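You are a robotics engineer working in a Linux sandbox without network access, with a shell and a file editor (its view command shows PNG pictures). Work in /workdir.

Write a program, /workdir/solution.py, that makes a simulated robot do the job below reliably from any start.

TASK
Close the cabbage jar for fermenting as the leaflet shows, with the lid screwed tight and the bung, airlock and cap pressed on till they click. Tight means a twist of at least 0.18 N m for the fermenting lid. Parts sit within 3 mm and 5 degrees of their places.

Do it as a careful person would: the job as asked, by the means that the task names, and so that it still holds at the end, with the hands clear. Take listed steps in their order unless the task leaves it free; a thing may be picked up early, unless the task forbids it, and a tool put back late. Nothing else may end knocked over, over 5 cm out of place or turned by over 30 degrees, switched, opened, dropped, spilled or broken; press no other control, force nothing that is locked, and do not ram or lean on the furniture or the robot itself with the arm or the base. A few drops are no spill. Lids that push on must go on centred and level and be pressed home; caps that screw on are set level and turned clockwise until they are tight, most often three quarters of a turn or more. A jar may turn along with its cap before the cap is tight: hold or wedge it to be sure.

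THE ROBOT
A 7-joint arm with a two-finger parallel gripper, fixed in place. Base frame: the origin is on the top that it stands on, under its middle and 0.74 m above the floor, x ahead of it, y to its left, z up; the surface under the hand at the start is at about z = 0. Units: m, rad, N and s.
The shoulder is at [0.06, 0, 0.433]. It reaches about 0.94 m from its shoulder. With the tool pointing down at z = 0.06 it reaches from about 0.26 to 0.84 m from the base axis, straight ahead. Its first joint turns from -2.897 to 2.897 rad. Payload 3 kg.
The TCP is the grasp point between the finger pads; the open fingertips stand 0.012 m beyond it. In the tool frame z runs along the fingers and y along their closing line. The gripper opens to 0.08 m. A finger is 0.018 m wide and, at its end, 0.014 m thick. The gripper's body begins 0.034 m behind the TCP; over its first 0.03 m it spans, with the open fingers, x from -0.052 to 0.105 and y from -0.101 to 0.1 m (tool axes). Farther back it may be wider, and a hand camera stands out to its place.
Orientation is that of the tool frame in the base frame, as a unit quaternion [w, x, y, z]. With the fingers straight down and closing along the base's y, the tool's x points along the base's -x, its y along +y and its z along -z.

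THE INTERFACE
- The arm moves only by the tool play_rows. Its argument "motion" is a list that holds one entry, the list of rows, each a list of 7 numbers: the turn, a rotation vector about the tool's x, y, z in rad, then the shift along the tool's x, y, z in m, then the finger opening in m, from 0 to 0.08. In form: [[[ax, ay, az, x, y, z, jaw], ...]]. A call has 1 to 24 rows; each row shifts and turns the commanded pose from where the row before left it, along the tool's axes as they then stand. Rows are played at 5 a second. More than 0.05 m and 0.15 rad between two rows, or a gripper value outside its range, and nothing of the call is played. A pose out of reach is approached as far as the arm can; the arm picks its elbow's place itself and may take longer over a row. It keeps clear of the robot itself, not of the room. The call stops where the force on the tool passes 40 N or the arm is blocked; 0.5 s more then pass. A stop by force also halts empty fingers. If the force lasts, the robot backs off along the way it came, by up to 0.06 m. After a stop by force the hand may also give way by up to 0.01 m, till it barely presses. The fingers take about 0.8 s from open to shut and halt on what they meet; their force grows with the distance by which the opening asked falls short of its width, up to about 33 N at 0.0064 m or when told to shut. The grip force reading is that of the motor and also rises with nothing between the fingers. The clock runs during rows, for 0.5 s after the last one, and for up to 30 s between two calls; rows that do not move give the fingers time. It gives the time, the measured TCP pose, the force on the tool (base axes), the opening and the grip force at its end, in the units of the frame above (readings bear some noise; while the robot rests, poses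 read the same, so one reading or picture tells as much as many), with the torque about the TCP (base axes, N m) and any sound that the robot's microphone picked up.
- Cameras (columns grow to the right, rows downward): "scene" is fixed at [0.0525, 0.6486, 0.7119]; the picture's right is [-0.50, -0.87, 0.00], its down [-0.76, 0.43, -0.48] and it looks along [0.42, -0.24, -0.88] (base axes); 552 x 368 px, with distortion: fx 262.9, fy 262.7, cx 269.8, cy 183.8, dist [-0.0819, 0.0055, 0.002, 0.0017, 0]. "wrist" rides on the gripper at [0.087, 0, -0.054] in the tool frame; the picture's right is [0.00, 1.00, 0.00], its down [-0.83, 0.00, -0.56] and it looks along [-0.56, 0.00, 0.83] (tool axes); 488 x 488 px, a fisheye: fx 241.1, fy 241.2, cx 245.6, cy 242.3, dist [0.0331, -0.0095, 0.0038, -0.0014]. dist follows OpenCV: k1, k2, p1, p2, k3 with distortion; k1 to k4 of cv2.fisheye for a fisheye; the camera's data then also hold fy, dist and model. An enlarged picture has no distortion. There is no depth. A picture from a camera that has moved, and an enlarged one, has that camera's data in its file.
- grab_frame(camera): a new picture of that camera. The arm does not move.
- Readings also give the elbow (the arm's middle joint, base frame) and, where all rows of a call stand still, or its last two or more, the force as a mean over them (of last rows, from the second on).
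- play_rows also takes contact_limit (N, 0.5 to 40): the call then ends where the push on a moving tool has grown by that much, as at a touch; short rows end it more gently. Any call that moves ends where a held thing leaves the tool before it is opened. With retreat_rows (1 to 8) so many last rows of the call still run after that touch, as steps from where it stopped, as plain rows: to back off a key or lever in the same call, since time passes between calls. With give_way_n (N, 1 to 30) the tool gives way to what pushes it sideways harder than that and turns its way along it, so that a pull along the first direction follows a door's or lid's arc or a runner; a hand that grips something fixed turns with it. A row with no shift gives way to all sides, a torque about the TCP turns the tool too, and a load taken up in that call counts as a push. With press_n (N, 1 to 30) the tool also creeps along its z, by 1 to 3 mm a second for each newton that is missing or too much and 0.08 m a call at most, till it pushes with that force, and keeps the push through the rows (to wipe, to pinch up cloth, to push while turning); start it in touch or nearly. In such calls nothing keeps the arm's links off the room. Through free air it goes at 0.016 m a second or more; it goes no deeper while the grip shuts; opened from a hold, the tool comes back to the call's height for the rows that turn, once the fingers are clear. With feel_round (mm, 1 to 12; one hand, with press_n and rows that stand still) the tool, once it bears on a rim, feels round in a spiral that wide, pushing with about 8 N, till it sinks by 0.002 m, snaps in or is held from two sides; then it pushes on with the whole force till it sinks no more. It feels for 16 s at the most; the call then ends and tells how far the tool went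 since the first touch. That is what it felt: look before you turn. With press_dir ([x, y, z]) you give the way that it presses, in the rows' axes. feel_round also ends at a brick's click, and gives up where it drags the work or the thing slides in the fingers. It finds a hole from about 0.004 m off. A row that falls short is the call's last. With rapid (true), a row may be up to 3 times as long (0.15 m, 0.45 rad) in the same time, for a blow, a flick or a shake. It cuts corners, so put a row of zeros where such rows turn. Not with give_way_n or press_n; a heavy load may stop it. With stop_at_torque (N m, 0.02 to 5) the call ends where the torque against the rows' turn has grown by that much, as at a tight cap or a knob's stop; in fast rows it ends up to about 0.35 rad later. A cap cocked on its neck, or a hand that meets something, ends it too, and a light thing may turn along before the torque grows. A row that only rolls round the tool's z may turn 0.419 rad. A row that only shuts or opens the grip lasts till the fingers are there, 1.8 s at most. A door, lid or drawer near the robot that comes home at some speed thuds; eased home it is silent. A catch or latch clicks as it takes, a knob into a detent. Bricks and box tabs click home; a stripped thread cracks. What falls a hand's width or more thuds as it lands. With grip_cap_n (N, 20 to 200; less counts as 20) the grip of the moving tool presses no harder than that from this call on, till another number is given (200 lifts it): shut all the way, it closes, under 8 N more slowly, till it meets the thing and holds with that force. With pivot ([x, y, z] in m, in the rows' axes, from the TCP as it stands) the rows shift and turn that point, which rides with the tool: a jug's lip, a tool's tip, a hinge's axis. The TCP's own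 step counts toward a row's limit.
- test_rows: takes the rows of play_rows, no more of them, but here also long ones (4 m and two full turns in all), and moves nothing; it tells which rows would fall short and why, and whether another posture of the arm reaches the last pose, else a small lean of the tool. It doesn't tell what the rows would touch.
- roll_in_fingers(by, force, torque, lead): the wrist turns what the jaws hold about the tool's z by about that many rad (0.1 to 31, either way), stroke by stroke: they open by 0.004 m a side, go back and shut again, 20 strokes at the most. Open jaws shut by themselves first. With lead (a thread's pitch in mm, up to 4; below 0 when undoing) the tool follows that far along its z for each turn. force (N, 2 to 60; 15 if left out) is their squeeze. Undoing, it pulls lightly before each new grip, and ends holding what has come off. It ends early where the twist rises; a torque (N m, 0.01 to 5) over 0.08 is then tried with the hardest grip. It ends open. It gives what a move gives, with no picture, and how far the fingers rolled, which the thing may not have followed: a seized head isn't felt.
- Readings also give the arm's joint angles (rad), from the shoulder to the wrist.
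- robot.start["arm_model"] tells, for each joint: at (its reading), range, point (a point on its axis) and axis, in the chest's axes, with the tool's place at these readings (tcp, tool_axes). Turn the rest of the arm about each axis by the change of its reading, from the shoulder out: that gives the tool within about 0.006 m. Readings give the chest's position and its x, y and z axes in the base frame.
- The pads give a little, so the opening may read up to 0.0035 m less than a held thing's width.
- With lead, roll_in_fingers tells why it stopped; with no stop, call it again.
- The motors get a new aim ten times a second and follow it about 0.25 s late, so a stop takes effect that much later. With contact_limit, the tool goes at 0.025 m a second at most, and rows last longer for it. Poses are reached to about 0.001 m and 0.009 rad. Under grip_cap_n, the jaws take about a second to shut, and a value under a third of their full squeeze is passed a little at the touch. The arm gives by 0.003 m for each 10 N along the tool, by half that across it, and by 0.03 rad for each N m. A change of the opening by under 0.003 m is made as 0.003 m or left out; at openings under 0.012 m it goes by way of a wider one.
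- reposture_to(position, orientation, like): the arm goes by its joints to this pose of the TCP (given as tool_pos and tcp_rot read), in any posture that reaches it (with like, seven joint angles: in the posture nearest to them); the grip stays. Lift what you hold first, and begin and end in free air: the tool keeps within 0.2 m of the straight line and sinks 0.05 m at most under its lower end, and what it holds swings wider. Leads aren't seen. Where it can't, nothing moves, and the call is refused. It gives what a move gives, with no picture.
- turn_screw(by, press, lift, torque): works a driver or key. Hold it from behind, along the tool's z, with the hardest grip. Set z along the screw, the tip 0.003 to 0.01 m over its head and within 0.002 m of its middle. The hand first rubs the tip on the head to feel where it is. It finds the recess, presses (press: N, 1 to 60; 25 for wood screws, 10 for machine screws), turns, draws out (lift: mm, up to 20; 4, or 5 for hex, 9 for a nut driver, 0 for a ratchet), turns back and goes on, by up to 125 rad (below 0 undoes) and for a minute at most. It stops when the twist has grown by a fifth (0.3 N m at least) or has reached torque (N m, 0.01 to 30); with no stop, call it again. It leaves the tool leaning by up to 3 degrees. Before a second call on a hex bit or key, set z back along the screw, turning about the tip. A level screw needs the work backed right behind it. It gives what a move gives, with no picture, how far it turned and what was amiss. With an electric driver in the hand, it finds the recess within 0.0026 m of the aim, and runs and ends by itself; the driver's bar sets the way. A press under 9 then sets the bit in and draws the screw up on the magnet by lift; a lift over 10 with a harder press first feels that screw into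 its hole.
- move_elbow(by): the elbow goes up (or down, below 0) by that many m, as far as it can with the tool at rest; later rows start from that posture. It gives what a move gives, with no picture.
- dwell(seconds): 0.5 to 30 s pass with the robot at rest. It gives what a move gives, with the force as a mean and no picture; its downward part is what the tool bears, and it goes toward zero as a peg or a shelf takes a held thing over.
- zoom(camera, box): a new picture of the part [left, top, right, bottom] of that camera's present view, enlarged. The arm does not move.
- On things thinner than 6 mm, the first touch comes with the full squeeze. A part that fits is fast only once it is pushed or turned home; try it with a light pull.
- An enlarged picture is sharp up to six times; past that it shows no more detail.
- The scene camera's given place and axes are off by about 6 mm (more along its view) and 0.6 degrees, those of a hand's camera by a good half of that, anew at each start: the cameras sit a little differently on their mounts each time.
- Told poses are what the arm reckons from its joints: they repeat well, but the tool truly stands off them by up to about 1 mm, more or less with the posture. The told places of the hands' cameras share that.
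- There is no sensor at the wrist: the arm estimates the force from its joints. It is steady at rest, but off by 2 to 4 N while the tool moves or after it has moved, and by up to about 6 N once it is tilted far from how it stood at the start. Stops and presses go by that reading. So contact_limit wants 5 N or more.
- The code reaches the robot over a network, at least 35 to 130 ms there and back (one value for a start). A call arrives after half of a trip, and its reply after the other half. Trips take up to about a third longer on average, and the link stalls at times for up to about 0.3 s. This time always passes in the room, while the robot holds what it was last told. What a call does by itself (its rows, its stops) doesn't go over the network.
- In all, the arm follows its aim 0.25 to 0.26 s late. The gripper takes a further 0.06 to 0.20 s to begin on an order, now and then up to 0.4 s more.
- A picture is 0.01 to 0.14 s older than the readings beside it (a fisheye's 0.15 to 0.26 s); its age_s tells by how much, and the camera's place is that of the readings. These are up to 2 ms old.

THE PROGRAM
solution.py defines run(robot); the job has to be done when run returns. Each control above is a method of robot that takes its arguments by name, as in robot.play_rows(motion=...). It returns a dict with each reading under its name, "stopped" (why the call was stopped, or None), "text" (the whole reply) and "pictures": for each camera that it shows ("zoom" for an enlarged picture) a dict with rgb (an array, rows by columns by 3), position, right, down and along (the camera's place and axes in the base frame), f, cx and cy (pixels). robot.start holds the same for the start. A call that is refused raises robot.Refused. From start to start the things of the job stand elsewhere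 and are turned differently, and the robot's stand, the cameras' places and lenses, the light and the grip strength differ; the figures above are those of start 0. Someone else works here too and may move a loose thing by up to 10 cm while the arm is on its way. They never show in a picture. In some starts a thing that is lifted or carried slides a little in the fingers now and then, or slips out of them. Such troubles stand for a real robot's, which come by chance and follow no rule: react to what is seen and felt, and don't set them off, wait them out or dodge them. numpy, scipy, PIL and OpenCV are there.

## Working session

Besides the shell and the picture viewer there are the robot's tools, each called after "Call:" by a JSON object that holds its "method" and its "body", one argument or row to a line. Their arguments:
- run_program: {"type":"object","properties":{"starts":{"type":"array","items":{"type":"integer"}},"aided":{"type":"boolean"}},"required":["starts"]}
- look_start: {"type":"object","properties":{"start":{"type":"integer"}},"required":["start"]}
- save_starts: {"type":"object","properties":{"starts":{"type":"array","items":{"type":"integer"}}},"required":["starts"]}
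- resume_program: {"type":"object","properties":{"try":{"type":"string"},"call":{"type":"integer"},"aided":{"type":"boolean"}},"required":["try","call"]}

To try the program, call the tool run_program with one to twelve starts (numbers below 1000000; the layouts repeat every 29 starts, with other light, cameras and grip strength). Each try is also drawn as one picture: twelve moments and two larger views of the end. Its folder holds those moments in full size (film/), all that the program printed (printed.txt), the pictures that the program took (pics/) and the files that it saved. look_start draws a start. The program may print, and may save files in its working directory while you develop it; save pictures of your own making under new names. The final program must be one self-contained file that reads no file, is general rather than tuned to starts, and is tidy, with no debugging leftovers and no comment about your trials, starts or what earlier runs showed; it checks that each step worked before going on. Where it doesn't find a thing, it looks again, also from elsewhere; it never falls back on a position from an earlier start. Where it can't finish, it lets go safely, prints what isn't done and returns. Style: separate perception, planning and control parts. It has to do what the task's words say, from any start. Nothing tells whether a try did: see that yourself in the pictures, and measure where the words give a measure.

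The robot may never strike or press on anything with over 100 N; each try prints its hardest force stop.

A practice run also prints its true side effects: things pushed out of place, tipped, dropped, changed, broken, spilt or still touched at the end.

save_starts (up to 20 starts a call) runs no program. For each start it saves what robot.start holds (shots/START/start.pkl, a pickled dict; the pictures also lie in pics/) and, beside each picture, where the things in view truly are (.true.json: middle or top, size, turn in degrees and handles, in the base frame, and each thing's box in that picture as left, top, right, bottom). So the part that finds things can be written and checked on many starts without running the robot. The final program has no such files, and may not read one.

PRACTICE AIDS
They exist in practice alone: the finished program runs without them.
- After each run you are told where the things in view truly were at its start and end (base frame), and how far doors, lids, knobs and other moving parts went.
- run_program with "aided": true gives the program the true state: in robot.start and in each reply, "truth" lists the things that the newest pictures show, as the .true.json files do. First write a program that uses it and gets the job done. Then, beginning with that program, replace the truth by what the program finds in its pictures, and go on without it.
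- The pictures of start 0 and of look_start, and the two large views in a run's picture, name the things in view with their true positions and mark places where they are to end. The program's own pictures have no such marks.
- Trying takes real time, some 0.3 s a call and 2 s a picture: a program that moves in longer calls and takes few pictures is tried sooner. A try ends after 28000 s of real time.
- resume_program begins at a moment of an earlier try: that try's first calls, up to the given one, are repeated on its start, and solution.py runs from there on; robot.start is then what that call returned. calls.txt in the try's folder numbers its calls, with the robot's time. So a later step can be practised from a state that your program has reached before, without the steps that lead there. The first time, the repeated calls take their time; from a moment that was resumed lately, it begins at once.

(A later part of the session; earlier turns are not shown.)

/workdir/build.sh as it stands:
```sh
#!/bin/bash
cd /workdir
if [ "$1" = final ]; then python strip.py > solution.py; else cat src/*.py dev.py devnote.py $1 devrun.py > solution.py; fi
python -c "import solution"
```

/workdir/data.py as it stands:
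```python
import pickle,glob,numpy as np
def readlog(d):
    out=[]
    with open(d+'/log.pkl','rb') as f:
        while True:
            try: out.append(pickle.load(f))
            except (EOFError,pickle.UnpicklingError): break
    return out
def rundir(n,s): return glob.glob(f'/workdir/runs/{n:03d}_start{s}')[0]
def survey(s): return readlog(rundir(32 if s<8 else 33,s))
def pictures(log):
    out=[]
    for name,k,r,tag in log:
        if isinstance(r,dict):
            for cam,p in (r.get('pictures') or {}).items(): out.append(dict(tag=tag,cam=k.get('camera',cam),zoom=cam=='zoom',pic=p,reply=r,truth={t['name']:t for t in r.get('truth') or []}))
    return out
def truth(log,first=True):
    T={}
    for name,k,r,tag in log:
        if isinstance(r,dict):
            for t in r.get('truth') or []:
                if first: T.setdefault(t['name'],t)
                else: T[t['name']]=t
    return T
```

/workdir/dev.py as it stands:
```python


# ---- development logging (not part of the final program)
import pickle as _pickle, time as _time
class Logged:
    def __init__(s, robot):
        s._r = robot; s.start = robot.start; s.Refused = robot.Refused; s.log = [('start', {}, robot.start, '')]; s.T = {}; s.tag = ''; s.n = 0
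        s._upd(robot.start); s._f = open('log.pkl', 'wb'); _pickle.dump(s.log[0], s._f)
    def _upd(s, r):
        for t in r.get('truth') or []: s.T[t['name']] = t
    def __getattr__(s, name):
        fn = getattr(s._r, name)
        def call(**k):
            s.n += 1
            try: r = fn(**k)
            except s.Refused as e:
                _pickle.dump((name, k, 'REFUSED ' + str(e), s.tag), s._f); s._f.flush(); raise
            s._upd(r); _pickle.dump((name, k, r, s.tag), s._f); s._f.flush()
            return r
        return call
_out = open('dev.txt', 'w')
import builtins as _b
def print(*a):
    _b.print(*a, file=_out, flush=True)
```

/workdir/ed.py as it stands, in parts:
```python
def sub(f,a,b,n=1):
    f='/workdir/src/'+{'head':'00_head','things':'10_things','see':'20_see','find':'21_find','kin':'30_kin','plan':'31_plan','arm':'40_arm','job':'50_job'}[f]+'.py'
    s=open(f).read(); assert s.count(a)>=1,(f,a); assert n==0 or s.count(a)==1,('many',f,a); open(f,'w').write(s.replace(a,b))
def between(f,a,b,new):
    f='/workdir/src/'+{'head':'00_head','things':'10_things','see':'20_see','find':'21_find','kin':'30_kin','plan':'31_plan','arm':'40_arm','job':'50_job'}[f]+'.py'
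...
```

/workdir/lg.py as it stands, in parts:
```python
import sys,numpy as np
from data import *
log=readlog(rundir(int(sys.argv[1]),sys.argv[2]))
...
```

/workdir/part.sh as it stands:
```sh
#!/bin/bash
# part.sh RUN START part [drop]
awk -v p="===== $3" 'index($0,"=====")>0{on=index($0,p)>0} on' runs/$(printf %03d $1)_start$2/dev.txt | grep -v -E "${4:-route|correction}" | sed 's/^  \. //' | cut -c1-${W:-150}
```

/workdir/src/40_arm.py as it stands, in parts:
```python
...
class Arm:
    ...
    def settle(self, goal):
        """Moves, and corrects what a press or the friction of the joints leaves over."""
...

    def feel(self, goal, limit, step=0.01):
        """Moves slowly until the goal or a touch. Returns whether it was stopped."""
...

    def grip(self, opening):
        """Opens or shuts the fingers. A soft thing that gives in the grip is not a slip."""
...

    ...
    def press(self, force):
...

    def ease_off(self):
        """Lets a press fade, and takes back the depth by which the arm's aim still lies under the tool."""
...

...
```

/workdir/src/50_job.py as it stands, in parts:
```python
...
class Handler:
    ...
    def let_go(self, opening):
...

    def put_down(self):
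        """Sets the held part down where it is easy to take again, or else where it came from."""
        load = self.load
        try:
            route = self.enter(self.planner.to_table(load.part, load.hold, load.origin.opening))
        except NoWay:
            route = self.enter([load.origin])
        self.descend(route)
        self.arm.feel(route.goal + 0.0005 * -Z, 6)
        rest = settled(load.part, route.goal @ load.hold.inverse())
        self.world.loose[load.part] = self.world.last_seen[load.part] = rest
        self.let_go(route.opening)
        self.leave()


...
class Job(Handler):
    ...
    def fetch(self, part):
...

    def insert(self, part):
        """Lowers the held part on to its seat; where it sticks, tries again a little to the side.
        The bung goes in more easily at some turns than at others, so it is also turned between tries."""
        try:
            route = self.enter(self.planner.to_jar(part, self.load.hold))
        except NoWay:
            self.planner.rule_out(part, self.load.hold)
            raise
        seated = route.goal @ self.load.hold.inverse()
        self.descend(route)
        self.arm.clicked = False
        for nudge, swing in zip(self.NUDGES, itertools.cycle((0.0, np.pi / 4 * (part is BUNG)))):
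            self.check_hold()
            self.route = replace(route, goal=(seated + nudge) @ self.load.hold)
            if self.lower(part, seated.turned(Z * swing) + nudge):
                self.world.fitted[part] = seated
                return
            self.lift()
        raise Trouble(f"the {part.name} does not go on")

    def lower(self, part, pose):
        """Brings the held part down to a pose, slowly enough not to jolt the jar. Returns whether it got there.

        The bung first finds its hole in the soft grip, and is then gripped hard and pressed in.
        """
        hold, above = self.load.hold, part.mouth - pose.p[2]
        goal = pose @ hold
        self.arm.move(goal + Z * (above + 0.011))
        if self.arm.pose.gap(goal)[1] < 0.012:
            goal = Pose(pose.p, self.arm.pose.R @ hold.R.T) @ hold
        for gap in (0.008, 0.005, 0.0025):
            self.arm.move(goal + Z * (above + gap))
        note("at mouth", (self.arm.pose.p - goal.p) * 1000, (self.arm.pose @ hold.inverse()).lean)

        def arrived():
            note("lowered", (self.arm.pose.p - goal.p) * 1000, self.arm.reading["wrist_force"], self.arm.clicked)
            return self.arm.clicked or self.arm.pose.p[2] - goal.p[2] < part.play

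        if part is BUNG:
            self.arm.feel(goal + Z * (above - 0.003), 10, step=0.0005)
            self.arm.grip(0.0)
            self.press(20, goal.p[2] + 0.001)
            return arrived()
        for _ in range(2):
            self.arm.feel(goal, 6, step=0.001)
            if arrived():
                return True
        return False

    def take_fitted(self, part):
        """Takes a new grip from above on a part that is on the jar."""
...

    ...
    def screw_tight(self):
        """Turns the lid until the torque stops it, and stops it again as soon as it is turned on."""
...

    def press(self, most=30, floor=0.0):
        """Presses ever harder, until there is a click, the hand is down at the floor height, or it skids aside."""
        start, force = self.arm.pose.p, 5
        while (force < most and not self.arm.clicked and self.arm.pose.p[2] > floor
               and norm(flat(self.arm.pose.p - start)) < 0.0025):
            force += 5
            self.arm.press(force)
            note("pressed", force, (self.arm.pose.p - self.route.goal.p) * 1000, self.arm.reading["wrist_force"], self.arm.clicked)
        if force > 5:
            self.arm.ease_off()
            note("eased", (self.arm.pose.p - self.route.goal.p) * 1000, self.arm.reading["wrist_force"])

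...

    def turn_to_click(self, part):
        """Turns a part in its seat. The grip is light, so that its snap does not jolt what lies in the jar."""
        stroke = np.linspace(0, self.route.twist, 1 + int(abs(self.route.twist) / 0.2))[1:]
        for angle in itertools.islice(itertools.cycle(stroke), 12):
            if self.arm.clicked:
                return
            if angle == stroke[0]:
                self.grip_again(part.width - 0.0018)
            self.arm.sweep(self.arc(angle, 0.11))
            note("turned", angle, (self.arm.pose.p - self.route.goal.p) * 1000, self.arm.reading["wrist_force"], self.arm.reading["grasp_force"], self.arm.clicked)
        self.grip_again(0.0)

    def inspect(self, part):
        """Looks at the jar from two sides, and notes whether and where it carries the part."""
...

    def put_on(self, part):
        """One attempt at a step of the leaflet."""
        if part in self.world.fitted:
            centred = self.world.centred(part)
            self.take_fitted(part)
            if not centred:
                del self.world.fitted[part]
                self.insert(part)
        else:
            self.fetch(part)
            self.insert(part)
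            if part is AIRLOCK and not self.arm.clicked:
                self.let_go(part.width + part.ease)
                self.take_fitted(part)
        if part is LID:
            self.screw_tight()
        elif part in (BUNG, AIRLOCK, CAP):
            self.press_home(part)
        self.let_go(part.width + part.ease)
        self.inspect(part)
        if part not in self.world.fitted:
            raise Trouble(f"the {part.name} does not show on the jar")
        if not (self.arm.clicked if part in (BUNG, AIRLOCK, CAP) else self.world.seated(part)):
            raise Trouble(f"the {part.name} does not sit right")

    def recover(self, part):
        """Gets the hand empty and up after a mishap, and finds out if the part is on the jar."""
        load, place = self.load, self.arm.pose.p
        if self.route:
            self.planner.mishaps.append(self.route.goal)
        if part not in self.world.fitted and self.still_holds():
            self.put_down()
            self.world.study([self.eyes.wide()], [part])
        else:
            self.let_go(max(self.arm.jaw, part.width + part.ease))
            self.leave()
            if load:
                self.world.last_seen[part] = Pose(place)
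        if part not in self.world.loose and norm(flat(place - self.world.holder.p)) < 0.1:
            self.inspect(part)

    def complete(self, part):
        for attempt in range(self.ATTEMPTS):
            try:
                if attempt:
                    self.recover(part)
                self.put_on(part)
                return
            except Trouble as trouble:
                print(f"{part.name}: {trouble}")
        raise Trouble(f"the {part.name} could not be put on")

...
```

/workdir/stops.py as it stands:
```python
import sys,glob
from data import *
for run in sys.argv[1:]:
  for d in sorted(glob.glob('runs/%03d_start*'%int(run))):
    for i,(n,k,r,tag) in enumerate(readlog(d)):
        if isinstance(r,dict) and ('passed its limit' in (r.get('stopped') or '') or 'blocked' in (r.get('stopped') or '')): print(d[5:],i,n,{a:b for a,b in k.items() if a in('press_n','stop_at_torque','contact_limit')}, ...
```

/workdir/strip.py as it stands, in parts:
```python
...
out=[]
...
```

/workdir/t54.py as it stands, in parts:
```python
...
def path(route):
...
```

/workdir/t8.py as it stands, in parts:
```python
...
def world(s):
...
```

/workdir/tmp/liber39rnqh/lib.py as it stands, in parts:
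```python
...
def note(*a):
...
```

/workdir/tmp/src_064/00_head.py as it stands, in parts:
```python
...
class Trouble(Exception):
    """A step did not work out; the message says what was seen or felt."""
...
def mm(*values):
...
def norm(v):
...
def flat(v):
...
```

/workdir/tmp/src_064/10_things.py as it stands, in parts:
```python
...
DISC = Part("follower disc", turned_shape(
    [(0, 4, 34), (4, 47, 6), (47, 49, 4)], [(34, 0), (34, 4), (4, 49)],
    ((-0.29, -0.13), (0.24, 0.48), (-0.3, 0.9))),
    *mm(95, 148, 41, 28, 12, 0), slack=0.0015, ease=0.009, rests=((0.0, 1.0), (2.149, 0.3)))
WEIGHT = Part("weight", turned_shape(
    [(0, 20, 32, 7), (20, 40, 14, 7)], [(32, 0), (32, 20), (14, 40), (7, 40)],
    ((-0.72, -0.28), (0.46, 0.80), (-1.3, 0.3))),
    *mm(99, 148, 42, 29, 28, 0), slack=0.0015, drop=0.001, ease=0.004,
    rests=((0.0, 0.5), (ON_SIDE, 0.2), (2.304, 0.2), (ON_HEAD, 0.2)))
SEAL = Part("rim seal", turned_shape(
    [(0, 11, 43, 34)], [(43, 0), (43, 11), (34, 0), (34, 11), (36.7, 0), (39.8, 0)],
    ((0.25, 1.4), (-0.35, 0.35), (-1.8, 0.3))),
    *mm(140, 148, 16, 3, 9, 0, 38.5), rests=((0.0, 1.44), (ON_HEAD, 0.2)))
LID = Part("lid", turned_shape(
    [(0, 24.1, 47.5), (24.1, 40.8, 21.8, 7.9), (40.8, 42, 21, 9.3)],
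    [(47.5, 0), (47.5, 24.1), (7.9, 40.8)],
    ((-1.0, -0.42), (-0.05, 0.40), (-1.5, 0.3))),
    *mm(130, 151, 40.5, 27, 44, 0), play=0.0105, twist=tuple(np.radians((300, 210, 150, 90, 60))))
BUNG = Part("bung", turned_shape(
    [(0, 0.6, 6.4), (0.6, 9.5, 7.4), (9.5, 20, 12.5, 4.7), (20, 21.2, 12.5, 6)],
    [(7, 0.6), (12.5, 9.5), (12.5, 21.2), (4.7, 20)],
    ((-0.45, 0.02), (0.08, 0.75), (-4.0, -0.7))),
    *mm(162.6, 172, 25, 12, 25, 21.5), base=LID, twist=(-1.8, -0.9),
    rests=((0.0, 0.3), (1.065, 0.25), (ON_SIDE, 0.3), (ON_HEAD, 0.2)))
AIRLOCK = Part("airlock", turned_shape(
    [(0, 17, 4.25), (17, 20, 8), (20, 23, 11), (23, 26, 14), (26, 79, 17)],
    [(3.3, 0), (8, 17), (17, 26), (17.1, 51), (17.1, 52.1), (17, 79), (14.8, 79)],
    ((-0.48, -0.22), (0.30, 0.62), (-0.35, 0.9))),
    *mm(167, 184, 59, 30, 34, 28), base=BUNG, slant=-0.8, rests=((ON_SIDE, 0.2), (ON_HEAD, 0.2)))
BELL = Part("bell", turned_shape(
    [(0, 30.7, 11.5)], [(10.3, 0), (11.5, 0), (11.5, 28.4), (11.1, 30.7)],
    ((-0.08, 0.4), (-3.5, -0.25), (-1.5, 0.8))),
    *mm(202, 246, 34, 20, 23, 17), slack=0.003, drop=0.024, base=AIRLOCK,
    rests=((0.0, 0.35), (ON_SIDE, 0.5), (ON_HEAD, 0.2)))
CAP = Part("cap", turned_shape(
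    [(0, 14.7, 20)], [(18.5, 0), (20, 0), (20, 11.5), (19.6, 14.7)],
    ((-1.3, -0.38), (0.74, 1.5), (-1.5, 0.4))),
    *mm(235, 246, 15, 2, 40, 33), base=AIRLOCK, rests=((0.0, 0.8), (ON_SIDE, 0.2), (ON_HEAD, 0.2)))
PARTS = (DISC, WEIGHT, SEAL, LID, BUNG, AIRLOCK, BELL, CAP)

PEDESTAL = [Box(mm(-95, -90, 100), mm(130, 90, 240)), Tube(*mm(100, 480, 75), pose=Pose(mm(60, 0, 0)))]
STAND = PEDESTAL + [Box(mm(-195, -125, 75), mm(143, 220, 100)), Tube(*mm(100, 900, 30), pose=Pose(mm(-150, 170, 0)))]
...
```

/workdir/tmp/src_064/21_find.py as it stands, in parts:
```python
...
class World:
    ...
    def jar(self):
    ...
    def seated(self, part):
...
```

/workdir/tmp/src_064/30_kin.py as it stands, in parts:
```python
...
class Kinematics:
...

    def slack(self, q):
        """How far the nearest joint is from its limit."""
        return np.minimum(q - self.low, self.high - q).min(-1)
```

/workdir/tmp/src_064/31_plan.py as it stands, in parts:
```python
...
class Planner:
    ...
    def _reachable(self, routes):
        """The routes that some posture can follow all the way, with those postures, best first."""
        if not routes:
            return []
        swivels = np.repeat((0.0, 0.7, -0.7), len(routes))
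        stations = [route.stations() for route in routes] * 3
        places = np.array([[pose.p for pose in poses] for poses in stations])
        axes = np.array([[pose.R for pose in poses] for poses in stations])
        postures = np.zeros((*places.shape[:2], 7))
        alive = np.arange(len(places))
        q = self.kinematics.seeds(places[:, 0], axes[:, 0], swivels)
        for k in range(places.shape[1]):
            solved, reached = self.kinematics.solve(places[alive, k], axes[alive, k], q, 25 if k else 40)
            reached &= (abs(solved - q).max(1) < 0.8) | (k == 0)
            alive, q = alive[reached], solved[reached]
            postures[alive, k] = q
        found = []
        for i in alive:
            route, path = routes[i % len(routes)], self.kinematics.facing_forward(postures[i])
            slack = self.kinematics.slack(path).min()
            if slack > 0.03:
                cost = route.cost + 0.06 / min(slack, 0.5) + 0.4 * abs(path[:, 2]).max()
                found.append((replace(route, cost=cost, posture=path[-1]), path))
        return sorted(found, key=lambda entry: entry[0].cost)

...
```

```bash
cd /workdir && for r in 63 64 65; do for d in runs/0${r}_start*; do s=${d##*start}; echo "== $r $s: $(W=200 ./part.sh $r $s bung "route" | grep -E "pressed|lowered|turned.*True|^bung" | sed -E 's/^[0-9]+ //; s/pressed ([0-9]+) \[[^ ]+ [^ ]+ ([^]]+)\].* (True|False)/\1:\2\3/; s/lowered.*/|/; s/turned ([^ ]+) .*/T\1/; s/False//; s/True/*/' | tr '\n' ' ' | cut -c1-260)"; done; done
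```

```text
== 63 10: 10:0.43 15:0.33 20:0.33 25:-0.87 30:-3.07 | T-0.225 
== 63 11: 10:-0.5 15:-0.5 20:-0.5 25:-0.8 30:-4.6 | T-0.8 
== 63 2: 10:0.11 15:0.11 20:0.01 25:0.01 30:-0.09 | T-0.8 
== 63 9: bung: it slipped out of the fingers 10:6.48 15:6.18 20:5.68 25:0.48* | 
== 64 29: 10:8.25 15:6.65 20:6.15 25:-2.25* | 
== 64 30: 10:4.31 15:3.01 20:-0.29* | 
== 64 32: 
== 64 33: 10:0.35 15:0.25 20:0.15 25:-1.45 30:-3.55 | bung: it slipped out of the fingers 
== 64 34: 10:8.45 15:6.45 20:6.05 25:3.65 30:-3.54 | bung: it slipped out of the fingers 10:6.61 15:5.31 20:4.11 25:0.01* | 
== 64 35: 10:8.11 15:7.51 20:6.91 25:6.31 30:5.41 | bung: the bung sticks on the jar 10:6.79 15:5.39 20:5.39 25:4.89 30:2.79 | bung: it slipped out of the fingers 10:-0.34 15:-0.34 20:-0.34 25:-0.34 30:-0.34 | T-0.8 
== 64 36: bung: the bung does not show between the fingers bung: the bung does not show between the fingers 10:0.45 15:0.35 20:0.35 25:-1.45 30:-2.75 | T-0.2 
== 64 37: 10:7.81 15:7.01 20:5.51 25:5.21 30:4.7 | 10:8.85 15:7.95 20:6.55 25:6.25 30:5.95 | 10:9.72 15:7.92 20:7.42 25:7.31 30:7.31 | 10:9.34 15:8.54 20:7.14 25:7.15 30:7.15 | 10:9.24 15:9.14 20:7.04 25:7.04 30:6.84 | 10:9 15:8.3 20:6.7 25:6.7 30:6.7 | 10:9.32 15:8.42 
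== 65 31: 10:6.62 15:6.32 20:1.72 | bung: it slipped out of the fingers bung: it slipped out of the fingers bung: it slipped out of the fingers bung: it slipped out of the fingers bung: it slipped out of the fingers bung: it slipped out of the fingers 
== 65 37: 10:6.95 15:6.15 20:5.15 | 10:0.22 | T-0.4 
== 65 38: bung: the fingers shut to 20 mm, which is not the bung 10:6.99 15:6.19 20:5.99 | 10:0.54 | T-0.8 
== 65 39: 
== 65 40: 10:6.23 15:4.93 20:1.13* | 
== 65 41: 10:5.92 15:3.53 20:-0.78* | 
```

```bash
cd /workdir && W=170 ./part.sh 65 37 follower "route|close look|clutter|correction|located" | head -50; W=170 ./part.sh 65 40 follower "route|close look|clutter|correction|located" | head -30; grep -h -E "neck|holder" runs/065_start37/dev.txt | head -3
```

```text
25 ===== follower disc
37 gripped follower disc 0.0108 43 [0.0001 0.0001 0.0011]
45 in hand follower disc <e0.93 c0.88 s0.79> shift [0.07 0.15 0.5] turn [0.13 -0.19 0]
49 at mouth [-0.04 0.34 54.85] 0.004296
52 lowered [0.36 0.24 0.25] [-0.4, 0.3, 2.1] False
61 neck <e0.56 c0.00 s1.00> (0.2 -0.1 -0.2 | 0.0 0.0 57.3)
61 on jar follower disc <e0.83 c0.90 s1.00> (1.0 1.3 -0.2 | -0.0 -0.1 57.3)
follower disc: the follower disc does not sit right
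68 neck <e0.53 c0.00 s1.00> (-0.1 -0.1 -0.6 | 0.0 0.0 57.3)
68 on jar follower disc <e0.78 c0.90 s1.00> (0.4 1.2 -0.6 | -0.1 -0.0 57.3)
76 gripped follower disc 0.0121 42.9 [0.0003 -0 -0.0004]
85 neck <e0.54 c0.00 s1.00> (-0.0 0.0 -0.6 | 0.0 0.0 57.3)
85 on jar follower disc <e0.79 c0.91 s1.00> (1.0 2.6 -0.6 | -0.1 -0.1 57.3)
follower disc: the follower disc does not sit right
92 neck <e0.60 c0.00 s1.00> (0.1 -0.2 -0.6 | 0.0 0.0 57.3)
92 on jar follower disc <e0.84 c0.91 s1.00> (1.0 2.3 -0.8 | 0.0 -0.1 57.3)
100 gripped follower disc 0.0108 43 [0.0002 -0.0002 0.0009]
109 in hand follower disc <e0.94 c0.93 s0.87> shift [6.5 0.16 -0.16] turn [0.1 9.01 -0.01]
113 at mouth [0.21 -0.59 55.4] 0.002329
116 lowered [2.41 0.21 0.3] [0.3, -0.9, 4.5] False
125 neck <e0.54 c0.00 s1.00> (-0.2 -0.4 -0.4 | 0.0 0.0 57.3)
125 on jar follower disc <e0.83 c0.84 s1.00> (2.5 0.7 -0.5 | 0.0 -0.0 57.3)
follower disc: the follower disc does not sit right
132 neck <e0.56 c0.00 s1.00> (0.0 -0.5 -0.6 | 0.0 0.0 57.3)
132 on jar follower disc <e0.83 c0.91 s1.00> (3.0 0.9 -0.8 | 0.0 -0.1 57.3)
140 gripped follower disc 0.0121 43.2 [0.0007 -0.0008 -0.0003]
149 in hand follower disc <e0.91 c0.80 s0.81> shift [-5.24 0.2 -0.54] turn [0.01 -6.16 0]
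153 at mouth [-0.01 -0.36 55.27] 0.003931
156 lowered [0.79 0.14 0.37] [0.1, -0.6, 2.3] False
165 neck <e0.52 c0.00 s1.00> (0.9 0.1 -0.5 | 0.0 0.0 57.3)
165 on jar follower disc <e0.78 c0.94 s1.00> (1.1 0.9 -0.4 | -0.0 -0.1 57.3)
25 ===== follower disc
38 gripped follower disc 0.0111 27.9 [0.0001 -0.0005 -0.0007]
46 in hand follower disc <e0.90 c0.99 s0.76> shift [0.51 0.02 -1.93] turn [0.21 0.43 0.09]
50 at mouth [0.51 0.22 55.14] 0.005359
53 lowered [1.11 0.82 0.74] [0.3, -2.1, 0.6] False
62 neck <e0.54 c0.00 s1.00> (-0.2 -0.2 0.0 | 0.0 0.0 57.3)
62 on jar follower disc <e0.73 c0.89 s1.00> (1.5 0.5 0.2 | -0.3 0.1 57.3)
follower disc: the follower disc does not sit right
69 neck <e0.58 c0.00 s1.00> (-0.2 -0.1 0.0 | 0.0 0.0 57.3)
69 on jar follower disc <e0.79 c0.88 s1.00> (1.5 0.8 -0.1 | -0.2 -0.1 57.3)
77 gripped follower disc 0.0116 27.8 [-0.0008 -0.0006 -0.0002]
86 in hand follower disc <e0.94 c0.73 s0.81> shift [-0.25 0.12 -0.88] turn [0.12 0.52 -0]
90 at mouth [0.32 0.26 55.08] 0.004413
93 lowered [0.32 -0.14 0.68] [0.8, -1.4, -1.1] False
102 neck <e0.53 c0.00 s1.00> (-0.1 -0.2 -0.1 | 0.0 0.0 57.3)
102 on jar follower disc <e0.77 c0.90 s1.00> (0.9 1.0 -0.0 | -0.2 -0.0 57.3)
  . 25 neck <e0.73 c0.00 s1.00> (-0.0 -0.1 -0.6 | 0.0 0.0 57.3)
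  . 25 holder (505.2 216.2 0.2 | 0.0 0.0 57.3) [0.0016 -0.0044 0.0012 0.0041 0.0021 0.001]
  . 61 neck <e0.56 c0.00 s1.00> (0.2 -0.1 -0.2 | 0.0 0.0 57.3)
```

```bash
cd /workdir && cat tr2.py; python tr2.py 65 37 44-62 disc jar | cut -c1-200; python tr2.py 65 40 45-63 disc jar | cut -c1-200
```

```text
# tr2.py RUN START lo-hi names... : truth per call
import sys,numpy as np
from data import *
log=readlog(rundir(int(sys.argv[1]),sys.argv[2])); lo,hi=map(int,sys.argv[3].split('-'))
for i,(n,k,r,tag) in enumerate(log):
    if lo<=i<=hi and isinstance(r,dict) and r.get('truth') and 'tool_pos' in r:
        T={t['name'].split()[-1]:t for t in r['truth']}
        from scipy.spatial.transform import Rotation
        R=Rotation.from_quat(np.roll(r['tcp_rot'],-1)).as_matrix()
        print(i,n[:4],k.get('press_n',''),'z%.1f yaw%.0f o%.1f'%(r['tool_pos'][2]*1000,np.degrees(np.arctan2(R[1,0],R[0,0])),r['opening']*1000),*['%s %s y%.0f t%s'%(nm,[int(round(x*1000)) for x in T[nm]['centre']],T[nm]['yaw'],T[nm]['tilt']) for nm in sys.argv[4:] if nm in T],r.get('heard') or '')
44 dwel  z205.2 yaw15 o10.8 disc [506, 216, 188] y-149 t0 jar [506, 216, 79] y-135 t0 
46 play  z200.3 yaw15 o10.8 disc [506, 216, 183] y-150 t0 jar [506, 216, 79] y-135 t0 
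47 play  z198.1 yaw15 o10.8 disc [506, 217, 181] y-150 t0 jar [506, 216, 79] y-135 t0 
48 play  z194.8 yaw15 o10.8 disc [506, 217, 177] y-150 t0 jar [506, 216, 79] y-135 t0 
49 play  z191.5 yaw15 o10.8 disc [506, 217, 174] y-150 t0 jar [506, 216, 79] y-135 t0 
50 play  z168.3 yaw15 o10.8 disc [506, 217, 151] y-150 t0 jar [506, 216, 79] y-135 t0 
51 play  z144.4 yaw15 o10.8 disc [506, 217, 127] y-150 t0 jar [506, 216, 79] y-135 t0 
52 play  z136.9 yaw15 o10.8 disc [506, 217, 120] y-150 t0 jar [506, 216, 79] y-135 t0 
53 play  z135.4 yaw15 o20.9 disc [506, 217, 120] y-150 t0 jar [506, 216, 79] y-135 t0 
54 play  z206.3 yaw15 o20.9 disc [506, 217, 120] y-150 t0 jar [506, 216, 79] y-135 t0 
55 play  z372.9 yaw15 o20.9 disc [506, 217, 120] y-150 t0 jar [506, 216, 79] y-135 t0 
56 repo  z343.3 yaw-90 o20.9 disc [506, 217, 120] y-150 t0 jar [506, 216, 79] y-135 t0 
57 dwel  z343.3 yaw-90 o20.9 disc [506, 217, 120] y-150 t0 jar [506, 216, 79] y-135 t0 
59 repo  z343.3 yaw90 o20.9 disc [506, 217, 120] y-150 t0 jar [506, 216, 79] y-135 t0 
60 dwel  z343.4 yaw90 o20.9 disc [506, 217, 120] y-150 t0 jar [506, 216, 79] y-135 t0 
62 play  z343.4 yaw90 o20.9 disc [506, 217, 120] y-150 t0 jar [506, 216, 79] y-135 t0 
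45 dwel  z207.8 yaw-150 o11.1 disc [511, -104, 190] y-165 t0 jar [510, -105, 79] y-180 t0 
47 play  z199.6 yaw-150 o11.1 disc [511, -105, 182] y-165 t0 jar [510, -105, 79] y-180 t0 
48 play  z198.5 yaw-150 o11.1 disc [510, -105, 181] y-165 t0 jar [510, -105, 79] y-180 t0 
49 play  z194.7 yaw-150 o11.1 disc [511, -105, 177] y-165 t0 jar [510, -105, 79] y-180 t0 
50 play  z191.7 yaw-150 o11.1 disc [511, -105, 174] y-165 t0 jar [510, -105, 79] y-180 t0 
51 play  z168.1 yaw-150 o11.1 disc [511, -104, 150] y-165 t0 jar [510, -105, 79] y-180 t0 
52 play  z145.0 yaw-150 o11.1 disc [511, -104, 127] y-165 t0 jar [510, -105, 79] y-180 t0 
53 play  z137.3 yaw-150 o11.1 disc [511, -104, 120] y-165 t0 jar [510, -105, 79] y-180 t0 
54 play  z136.9 yaw-150 o21.0 disc [511, -104, 120] y-165 t0 jar [510, -105, 79] y-180 t0 
55 play  z205.8 yaw-150 o21.0 disc [511, -104, 120] y-165 t0 jar [510, -105, 79] y-180 t0 
56 play  z371.4 yaw-150 o21.0 disc [511, -104, 120] y-165 t0 jar [510, -105, 79] y-180 t0 
57 repo  z343.9 yaw-135 o21.0 disc [511, -104, 120] y-165 t0 jar [510, -105, 79] y-180 t0 
58 dwel  z343.8 yaw-135 o21.0 disc [511, -104, 120] y-165 t0 jar [510, -105, 79] y-180 t0 
60 repo  z343.6 yaw45 o21.0 disc [511, -104, 120] y-165 t0 jar [510, -105, 79] y-180 t0 
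61 dwel  z343.5 yaw45 o21.0 disc [511, -104, 120] y-165 t0 jar [510, -105, 79] y-180 t0 
63 play  z343.5 yaw45 o21.0 disc [511, -104, 120] y-165 t0 jar [510, -105, 79] y-180 t0 
```

```bash
cd /workdir && python stops.py 65 | cut -c1-250; W=200 ./part.sh 65 38 bung "route|clutter|located" | head -14
```

```text
065_start41 266 play_rows {'contact_limit': 6} stopped in row 6: the force on the tool passed its limit at 40 N (the readi [0.3001, 0.4495, 0.0171] route [cost 0.42 goal [300. 45
183 ===== bung
191 close look bung <e0.95 c0.98 s1.00> 0.0<e0.95 c0.98 s1.00> 1.1<e0.37 c0.74 s1.00> 1.6<e0.38 c0.71 s1.00>
191 correction 0.001241 0 0.005177
195 gripped bung 0.0198 23 [-0.0005 0.0005 -0.0002]
bung: the fingers shut to 20 mm, which is not the bung
206 close look bung <e0.95 c0.98 s1.00> 0.0<e0.95 c0.98 s1.00> 1.1<e0.38 c0.74 s1.00> 1.6<e0.40 c0.69 s1.00>
206 correction 0.0007027 0 0.005014
210 gripped bung 0.0221 1.7 [0 -0.0004 -0.0002]
218 in hand bung <e0.84 c0.89 s0.77> shift [0.2 0.19 -0.59] turn [-0.0173 -0.0403 -0.0001]
222 at mouth [-0.3 -0.06 11.6] 0.008947
225 pressed 10 [0.68 -0.31 6.99] [-1.5, 1.2, 9.3] False
226 pressed 15 [0.58 -0.11 6.19] [-1.6, -1.1, 15.0] False
227 pressed 20 [0.68 -0.11 5.99] [-5.4, 0.0, 21.0] False
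229 eased [0.58 -0.21 6.09] [1.4, 1.4, 1.1]
```

```bash
cd /workdir && python lg.py 65 41 262-269 | cut -c1-330; grep -n -E "^  \. (24|25|26|27)[0-9] " runs/065_start41/dev.txt | cut -c1-200 | tail -14; python tr2.py 65 41 258-270 airlock; python lg.py 65 38 194-197 | cut -c1-300
```

```text
262 reposture_to {'position': [0.3, 0.45, 0.347], 'like': [1.081, -0.005, -0.0, 2.309, -0.0, 0.838, 1.081]} -> [0.3006, 0.4487, 0.3471] 0.0331 [-1.0, 0.4, 1.2] [-0.08, -0.1, 0.03]  
263 test_rows {'rows': 8, 'sum': [-0.0026, 0.0006, -0.0019, 0.0008, 0.0007, 0.3301], 'jaw': np.float64(0.028)} ->  every row is in reach
264 play_rows {'rows': 8, 'sum': [-0.0026, 0.0006, -0.0019, 0.0008, 0.0008, 0.2339], 'jaw': np.float64(0.028)} -> [0.2989, 0.4508, 0.1137] 0.0331 [0.8, 0.6, -0.7] [0.05, 0.06, 0.03]  
265 play_rows {'rows': 4, 'sum': [-0.0026, 0.0006, -0.0019, -0.0009, -0.0016, 0.0417], 'jaw': np.float64(0.028)} -> [0.2996, 0.4491, 0.0723] 0.0331 [0.6, 0.0, -0.4] [0.12, -0.05, 0.21]  
266 play_rows {'contact_limit': 6, 'rows': 6, 'sum': [0.0074, 0.0006, -0.0019, -0.0002, -0.0002, 0.0558], 'jaw': np.float64(0.028)} -> [0.3001, 0.4495, 0.0171] 0.0331 [0.6, 1.6, -0.4] [-0.21, 0.12, -0.06] stopped in row 6: the force on the tool passed its limit at 40 N (the readings are from after the stop); the commanded pose i
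267 play_rows {'rows': 1, 'sum': [0.0, 0.0, 0.0, 0.0, 0.0, 0.0], 'jaw': np.float64(0.055)} -> [0.3001, 0.4495, 0.017] 0.0554 [0.4, 1.7, 0.8] [-0.25, 0.09, -0.05]  
268 play_rows {'rows': 4, 'sum': [0.0, 0.0, 0.0, 0.0001, -0.0001, -0.055], 'jaw': np.float64(0.055)} -> [0.3, 0.449, 0.0723] 0.0554 [0.5, 1.3, -0.8] [-0.22, -0.01, -0.01]  
269 play_rows {'rows': 10, 'sum': [0.0, 0.0, 0.0, 0.0005, -0.0005, -0.2747], 'jaw': np.float64(0.055)} -> [0.3001, 0.4492, 0.347] 0.0554 [0.3, 1.9, 0.1] [0.01, -0.1, -0.05]  
98:  . 240 route [cost 0.42 goal [435. 216. 343.] yaw -90 tilt 0 tw 0.0 direct q [ 0.5 -0.2 -0.   2.6 -0.   0.8 -1. ]]
99:  . 243 route [cost 0.92 goal [435. 216. 343.] yaw 90 tilt 0 tw 0.0 direct q [-0.2 -0.3  0.8  2.6  0.3  0.8  1.9]]
100:  . 246 on jar bung <e0.92 c0.96 s1.00> (0.1 0.3 0.1 | -0.2 -0.2 57.3)
101:  . 246 ===== airlock
102:  . 246 route [cost 3.94 goal [398. -49.  17.] yaw 164 tilt -0 tw 0.0 REGRIP q [-0.1 -0.5 -0.   2.8 -0.   0.8  0.1]]
103:  . 254 close look airlock <e0.89 c0.35 s1.00> 1.6<e0.89 c0.35 s1.00> 1.6<e0.89 c0.35 s1.00> 1.6<e0.89 c0.35 s1.00>
104:  . 254 correction 0.0004798 0.05382 0.0169
105:  . 258 gripped airlock 0.0331 28.9 [0.0004 -0.0001 0.0001]
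106:  . 260 route [cost 0.42 goal [300. 450.  17.] yaw 180 tilt 0 tw 0.0 direct q [ 1.1 -0.  -0.   2.3 -0.   0.8  1.1]]
107:  . 269 route [cost 1.29 goal [319. 445.  18.] yaw 165 tilt 46 tw 0.0 direct q [ 0.9  0.3 -0.2  2.   0.7  1.5  0.7]]
108:  . 277 close look airlock <e0.77 c0.44 s1.00> 1.6<e0.77 c0.44 s1.00> 1.6<e0.77 c0.44 s1.00> 1.6<e0.77 c0.44 s1.00>
109:  . 277 correction 0.005056 0.2909 0.04987
110:  . 278 route [cost 1.32 goal [322. 448.  18.] yaw -178 tilt 46 tw 0.0 direct q [ 1.   0.4 -0.3  1.7  0.6  1.7  0.5]]
258 play  z17.1 yaw161 o33.1 airlock [400, -51, 17] y-89 t90 
259 play  z72.0 yaw161 o33.1 airlock [400, -51, 72] y-125 t90 
260 play  z341.6 yaw161 o33.1 airlock [403, -52, 342] y-113 t90 
261 repo  z355.1 yaw170 o33.1 airlock [444, 192, 355] y-128 t90 
262 repo  z347.1 yaw180 o33.1 airlock [303, 449, 347] y177 t90 
264 play  z113.7 yaw180 o33.1 airlock [301, 451, 113] y178 t90 
265 play  z72.3 yaw180 o33.1 airlock [302, 450, 72] y-101 t90 
266 play  z17.1 yaw-180 o33.1 airlock [302, 450, 17] y-145 t90 
267 play  z17.0 yaw-180 o55.4 airlock [303, 447, 17] y-88 t90 
268 play  z72.3 yaw-180 o55.4 airlock [303, 447, 17] y-88 t90 
269 play  z347.0 yaw-180 o55.4 airlock [303, 447, 17] y-88 t90 
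270 repo  z345.8 yaw165 o55.4 airlock [303, 447, 17] y-88 t90 
194 play_rows {'contact_limit': 9, 'rows': 1, 'sum': [0.0063, 0.0021, -0.0013, 0.0001, -0.0008, 0.0087], 'jaw': np.float64(0.041)} -> [0.3385, 0.1256, 0.0248] 0.041 [2.0, 0.9, 3.6] [0.11, 0.19, -0.13]  
195 play_rows {'rows': 1, 'sum': [0.0, 0.0, 0.0, 0.0, 0.0, 0.0], 'jaw': np.float64(0.0215)} -> [0.3388, 0.1257, 0.0248] 0.0198 [1.1, 1.3, 2.7] [0.06, 0.09, -0.14]  
196 play_rows {'rows': 1, 'sum': [0.0, 0.0, 0.0, 0.0, 0.0, 0.0], 'jaw': np.float64(0.037)} -> [0.3393, 0.1254, 0.0246] 0.0374 [1.4, 0.9, 1.9] [0.06, 0.13, -0.12]  
197 play_rows {'rows': 4, 'sum': [0.0, 0.0, 0.0, 0.0002, -0.0003, -0.0554], 'jaw': np.float64(0.037)} -> [0.3391, 0.1255, 0.0805] 0.0374 [1.3, 0.1, -1.0] [0.05, 0.21, -0.23]  
```

```bash
cd /workdir && cat > tmp/e2.py <<'EOF'
import sys; sys.path.insert(0,'/workdir')
from ed import *
sub('kin','''    def slack(self, q):''','''    def strain(self, q):
        """How far the elbow is bent beyond where the arm begins to swing it out."""
        return np.maximum(q[..., 3] - self.high[3] + self.EXTRA_BEND + 0.02, 0)

    def slack(self, q):''')
sub('plan','''                cost = route.cost + 0.06 / min(slack, 0.5) + 0.4 * abs(path[:, 2]).max()
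''','''                cost = route.cost + 0.06 / min(slack, 0.5) + 0.4 * abs(path[:, 2]).max()
                cost += 40 * self.kinematics.strain(path).max()
''')
sub('job','''        self.arm.feel(route.goal + 0.0005 * -Z, 6)
''','''        if not self.arm.feel(route.goal + 0.004 * Z, 6):
            self.arm.feel(route.goal + 0.0005 * -Z, 6, step=0.001)
''')
between('job','''    def press(self, most''','''    def turn_to_click''','''    def press(self, forces, floor=0.0):
        """Presses with each force in turn, until there is a click, the hand is down at floor, or it skids aside."""
        start = self.arm.pose.p
        for force in forces:
            self.arm.press(force)
            note("pressed", force, (self.arm.pose.p - self.route.goal.p) * 1000, self.arm.reading["wrist_force"], self.arm.clicked)
            if self.arm.clicked or self.arm.pose.p[2] < floor or norm(flat(self.arm.pose.p - start)) > 0.0025:
                break
        self.arm.ease_off()
        note("eased", (self.arm.pose.p - self.route.goal.p) * 1000, self.arm.reading["wrist_force"])

    def push_bung(self, floor=0.0):
        """Grips the bung hard and slides it down its hole, with too little force to jolt the jar."""
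        self.arm.grip(0.0)
        if not self.arm.clicked:
            self.press((10, 15, 20, 20), floor)

    def press_home(self, part):
        if part is BUNG:
            self.turn_to_click(part)
        if not self.arm.clicked:
            self.press((10, 15, 20, 25, 30))
        if not self.arm.clicked:
            raise Trouble(f"the {part.name} does not click")

''')
sub('job','''            self.arm.grip(0.0)
            self.press(20, goal.p[2] + 0.001)
''','''            self.push_bung(goal.p[2] + 0.0008)
''')
between('job','''    def put_on(self, part):''','''    def recover(self, part):''','''    def set_right(self, part):
        """Takes hold of a part that is on the jar already, and brings it to its seat if it is not there."""
        pose, seat, centred = self.world.fitted[part], self.world.seat(part), self.world.centred(part)
        self.take_fitted(part)
        if part in (DISC, WEIGHT) and pose.p[2] < seat.p[2] + part.play:
            self.arm.settle(self.route.goal + flat(seat.p - pose.p))
        elif not centred:
            del self.world.fitted[part]
            self.insert(part)
        elif part is BUNG:
            self.push_bung()

    def put_on(self, part):
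        """One attempt at a step of the leaflet."""
        if part in self.world.fitted:
            self.set_right(part)
        else:
            self.fetch(part)
            self.insert(part)
            if part is AIRLOCK and not self.arm.clicked:
                self.let_go(part.width + part.ease)
                self.take_fitted(part)
        if part is LID:
            self.screw_tight()
        elif part in SNAP_FITS:
            self.press_home(part)
        self.let_go(part.width + part.ease)
        self.inspect(part)
        if not self.is_home(part):
            raise Trouble(f"the {part.name} does not sit right on the jar")

    def is_home(self, part):
        return part in self.world.fitted and (self.arm.clicked if part in SNAP_FITS else self.world.seated(part))

''')
sub('job','''        for attempt in range(self.ATTEMPTS):
            try:
                if attempt:
                    self.recover(part)
                self.put_on(part)
                return
''','''        self.arm.clicked = False
        for attempt in range(self.ATTEMPTS):
            try:
                if attempt:
                    self.recover(part)
                if part is LID or not self.is_home(part):
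                    self.put_on(part)
                return
''')
sub('things','''PARTS = (DISC, WEIGHT, SEAL, LID, BUNG, AIRLOCK, BELL, CAP)
''','''PARTS = (DISC, WEIGHT, SEAL, LID, BUNG, AIRLOCK, BELL, CAP)
SNAP_FITS = (BUNG, AIRLOCK, CAP)
''')
sub('things','*mm(95, 148, 41, 28, 12, 0), slack=0.0015, ease','*mm(95, 148, 41, 28, 12, 0), ease')
sub('things','*mm(99, 148, 42, 29, 28, 0), slack=0.0015,','*mm(99, 148, 42, 29, 28, 0), slack=0.0017,')
EOF
python tmp/e2.py && ./build.sh && python t54.py 10 | grep -v none | awk '{print}' | head -60 | cut -c1-100 | grep -E "disc|weight|lid|bung"; python t8.py 1 2 3 4 7 9 10 12 14 | cut -c1-120
```

```text
follower disc 0.2 cost 1.70 hold 1.65 q4 3.03 q2 -0.70..0.14 q3 0.94 tw 0.0 yaw -159
follower disc -0.2 cost 1.70 hold 1.65 q4 3.03 q2 -0.70..0.14 q3 0.94 tw 0.0 yaw 21
follower disc 0.3 cost 0.66 hold 1.53 q4 2.99 q2 -0.58..0.11 q3 0.02 tw 0.0 yaw -159
follower disc -0.3 cost 0.64 hold 1.52 q4 2.99 q2 -0.58..0.11 q3 0.01 tw 0.0 yaw 6
weight 0.2 cost 1.75 hold 1.68 q4 3.03 q2 -0.70..0.10 q3 0.89 tw 0.0 yaw -159
weight -0.2 cost 1.72 hold 1.66 q4 3.03 q2 -0.70..0.10 q3 0.93 tw 0.0 yaw -9
weight 0.3 cost 0.66 hold 1.53 q4 2.99 q2 -0.58..0.08 q3 0.02 tw 0.0 yaw -159
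weight -0.3 cost 0.64 hold 1.52 q4 2.99 q2 -0.58..0.08 q3 0.00 tw 0.0 yaw 6
lid 0.2 cost 2.48 hold 2.00 q4 3.05 q2 -0.67..-0.11 q3 0.81 tw 1.0 yaw -144
lid -0.2 cost 2.49 hold 2.00 q4 3.05 q2 -0.67..-0.11 q3 0.81 tw 1.0 yaw 36
lid 0.3 cost 0.72 hold 1.56 q4 3.02 q2 -0.58..-0.05 q3 0.04 tw 1.6 yaw -144
lid -0.3 cost 0.97 hold 1.69 q4 3.02 q2 -0.48..-0.05 q3 0.08 tw 1.6 yaw 36
lid 0.4 cost 0.64 hold 1.92 q4 2.97 q2 -0.57..-0.01 q3 0.09 tw 1.6 yaw -144
lid -0.4 cost 0.68 hold 1.94 q4 2.99 q2 -0.57..-0.01 q3 0.08 tw 1.6 yaw 21
bung 0.2 cost 2.27 hold 1.93 q4 3.05 q2 -0.64..-0.22 q3 0.75 tw -0.9 yaw 141
bung -0.2 cost 2.27 hold 1.94 q4 3.05 q2 -0.64..-0.22 q3 0.75 tw -0.9 yaw -39
bung 0.3 cost 1.45 hold 1.92 q4 3.03 q2 -0.62..-0.16 q3 0.67 tw -1.8 yaw 141
bung -0.3 cost 2.14 hold 2.00 q4 3.05 q2 -0.55..-0.14 q3 0.19 tw -1.8 yaw -54
bung 0.4 cost 0.70 hold 1.95 q4 3.00 q2 -0.55..-0.09 q3 0.09 tw -1.8 yaw 141
bung -0.4 cost 0.71 hold 1.96 q4 2.99 q2 -0.55..-0.09 q3 0.14 tw -1.8 yaw -54
== 1 jar r 0.433 [0, 0, 0]
im seal r0.82 c1.8 t-11 sk0  jar c0.4 t-11 tw0.0 1.8s 1.9s
airlock r0.31 c5.3 t-0 sk-30 REGRIP [0.46 0.47 0.02] jar c0.4 t-44 tw0.0 2.4s 6.6s
bell    r0.15 c4.6 t-30 sk0 REGRIP [0.44 0.49 0.04] jar c0.4 t0 tw0.0 1.4s 2.8s
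== 2 jar r 0.304 [0, 0, 0]
bung    r0.36 c2.9 t-11 sk0  jar c0.6 t-11 tw-1.8 2.6s 2.8s
airlock r0.42 c4.7 t10 sk30 REGRIP [0.42 0.27 0.02] jar c0.4 t-44 tw0.0 2.4s 6.3s
bell    r0.19 c4.7 t17 sk0  jar c0.5 t17 tw0.0 2.6s 2.8s
== 3 jar r 0.469 [0, 0, 0]
im seal r0.83 c2.6 t-17 sk0  jar c0.4 t-17 tw0.0 1.8s 1.9s
airlock r0.32 c3.1 t10 sk0 REGRIP [0.38 0.39 0.02] jar c0.4 t-44 tw0.0 2.3s 6.2s
bell    r0.12 c4.8 t57 sk0 REGRIP [0.37 0.38 0.04] jar c0.4 t0 tw0.0 1.4s 2.7s
== 4 jar r 0.325 [0, 0, 0]
bung    r0.23 c6.3 t40 sk0 REGRIP [0.03 0.49 0.03] jar c0.6 t0 tw-1.8 2.4s 3.9s
airlock r0.17 c4.1 t-10 sk-0 REGRIP [0.03 0.5  0.02] jar c0.4 t-44 tw0.0 2.7s 6.4s
== 7 jar r 0.402 [0, 0, 0]
airlock r0.18 c3.5 t20 sk0 REGRIP [0.37 0.42 0.02] jar c0.4 t-44 tw0.0 2.8s 6.6s
== 9 jar r 0.382 [0, 0, 0]
bung    r0.31 c2.6 t0 sk0  jar c0.5 t0 tw-1.8 2.2s 2.4s
airlock r0.39 c3.1 t10 sk-0 REGRIP [0.35 0.37 0.02] jar c0.4 t-44 tw0.0 2.0s 5.8s
bell    r0.17 c3.2 t-23 sk0  jar c0.4 t-23 tw0.0 1.7s 1.8s
== 10 jar r 0.252 [20, 20, 20]
er disc r0.28 c2.7 t-17 sk0  jar c0.6 t-17 tw0.0 3.4s 3.6s
weight  r0.55 c2.2 t-17 sk0  jar c0.6 t-17 tw0.0 4.1s 4.3s
lid     r0.58 c2.3 t17 sk0  jar c0.7 t17 tw1.6 19.3s 20.7s
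bung    r0.25 c3.2 t17 sk0  jar c1.4 t17 tw-1.8 9.4s 10.4s
airlock r0.30 c3.8 t-10 sk15 REGRIP [0.09 0.45 0.02] jar c0.4 t-44 tw0.0 2.8s 6.6s
bell    r0.29 c4.6 t49 sk0 REGRIP [0.1  0.44 0.04] jar c1.0 t11 tw0.0 5.1s 6.4s
cap     r0.22 c3.6 t17 sk0  jar c0.6 t17 tw0.0 8.0s 8.2s
== 12 jar r 0.433 [0, 0, 0]
weight  r0.84 c3.5 t30 sk0 REGRIP [0.3  0.45 0.04] jar c0.4 t0 tw0.0 1.1s 2.3s
airlock r0.31 c4.1 t-0 sk-30 REGRIP [0.3  0.45 0.02] jar c0.4 t-44 tw0.0 1.6s 4.9s
bell    r0.21 c2.3 t-11 sk0  jar c0.4 t-11 tw0.0 1.5s 1.6s
== 14 jar r 0.469 [0, 0, 0]
airlock r0.18 c1.9 t40 sk0  jar c0.4 t-50 tw0.0 2.1s 2.2s
```

```bash
cd /workdir && cat > tmp/e3.py <<'EOF'
import sys; sys.path.insert(0,'/workdir')
from ed import *
between('kin','''    def strain(self, q):''','''    def slack(self, q):''','''    def winds_up(self, path):
        """Whether the elbow has to swing out while the upper arm passes the upright; the shoulder then spins."""
        return path[:, 3].max() > self.high[3] - self.EXTRA_BEND - 0.02 and path[:, 1].max() > -0.08

''')
sub('plan','''                cost += 40 * self.kinematics.strain(path).max()
''','''                cost += 3 * self.kinematics.winds_up(path)
''')
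EOF
python tmp/e3.py && ./build.sh && python t8.py 1 2 3 4 7 9 10 12 14 | cut -c1-120
```

```text
== 1 jar r 0.433 [0, 0, 0]
im seal r0.82 c1.8 t-11 sk0  jar c0.4 t-11 tw0.0 1.5s 1.6s
airlock r0.31 c5.3 t-0 sk-30 REGRIP [0.46 0.47 0.02] jar c0.4 t-44 tw0.0 2.1s 5.7s
bell    r0.15 c4.6 t-30 sk0 REGRIP [0.44 0.49 0.04] jar c0.4 t0 tw0.0 1.2s 2.3s
== 2 jar r 0.304 [0, 0, 0]
bung    r0.36 c2.9 t-11 sk0  jar c0.6 t-11 tw-1.8 2.2s 2.4s
airlock r0.42 c4.7 t10 sk30 REGRIP [0.42 0.27 0.02] jar c0.4 t-44 tw0.0 1.9s 5.2s
bell    r0.19 c4.7 t17 sk0  jar c0.5 t17 tw0.0 2.2s 2.3s
== 3 jar r 0.469 [0, 0, 0]
im seal r0.83 c2.6 t-17 sk0  jar c0.4 t-17 tw0.0 1.6s 1.7s
airlock r0.32 c3.1 t10 sk0 REGRIP [0.38 0.39 0.02] jar c0.4 t-44 tw0.0 2.0s 5.3s
bell    r0.12 c4.8 t57 sk0 REGRIP [0.37 0.38 0.04] jar c0.4 t0 tw0.0 1.2s 2.3s
== 4 jar r 0.325 [0, 0, 0]
bung    r0.23 c6.3 t40 sk0 REGRIP [0.03 0.49 0.03] jar c0.6 t0 tw-1.8 2.2s 3.6s
airlock r0.17 c4.1 t-10 sk-0 REGRIP [0.03 0.5  0.02] jar c0.4 t-44 tw0.0 2.5s 6.0s
== 7 jar r 0.402 [0, 0, 0]
airlock r0.18 c3.5 t20 sk0 REGRIP [0.37 0.42 0.02] jar c0.4 t-44 tw0.0 2.5s 6.0s
== 9 jar r 0.382 [0, 0, 0]
bung    r0.31 c2.6 t0 sk0  jar c0.5 t0 tw-1.8 2.0s 2.1s
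airlock r0.39 c3.1 t10 sk-0 REGRIP [0.35 0.37 0.02] jar c0.4 t-44 tw0.0 1.8s 5.2s
bell    r0.17 c3.2 t-23 sk0  jar c0.4 t-23 tw0.0 1.6s 1.7s
== 10 jar r 0.252 [20, 20, 20]
er disc r0.28 c2.7 t-17 sk0  jar c0.6 t-17 tw0.0 3.2s 3.3s
weight  r0.55 c2.2 t-17 sk0  jar c0.6 t-17 tw0.0 3.7s 3.8s
lid     r0.58 c1.9 t11 sk0  jar c0.9 t11 tw1.0 17.4s 19.8s
bung    r0.25 c2.6 t11 sk0  jar c1.0 t11 tw-0.9 9.2s 11.0s
airlock r0.30 c3.8 t-10 sk15 REGRIP [0.09 0.45 0.02] jar c0.4 t-44 tw0.0 2.8s 6.6s
bell    r0.29 c4.6 t49 sk0 REGRIP [0.1  0.44 0.04] jar c0.8 t11 tw0.0 5.0s 6.3s
cap     r0.22 c3.6 t17 sk0  jar c0.6 t17 tw0.0 8.0s 8.3s
== 12 jar r 0.433 [0, 0, 0]
weight  r0.84 c3.5 t30 sk0 REGRIP [0.3  0.45 0.04] jar c0.4 t0 tw0.0 1.1s 2.4s
airlock r0.31 c4.1 t-0 sk-30 REGRIP [0.3  0.45 0.02] jar c0.4 t-44 tw0.0 1.7s 5.2s
bell    r0.21 c2.4 t-11 sk0  jar c0.4 t-11 tw0.0 1.5s 1.7s
== 14 jar r 0.469 [0, 0, 0]
airlock r0.18 c1.9 t40 sk0  jar c0.4 t-50 tw0.0 2.0s 2.1s
```

```bash
cd /workdir && sed -i 's/path\[:, 1\].max() > -0.08/path[:, 1].max() > -0.12/' src/30_kin.py && ./build.sh
```

```text
(no output)
```

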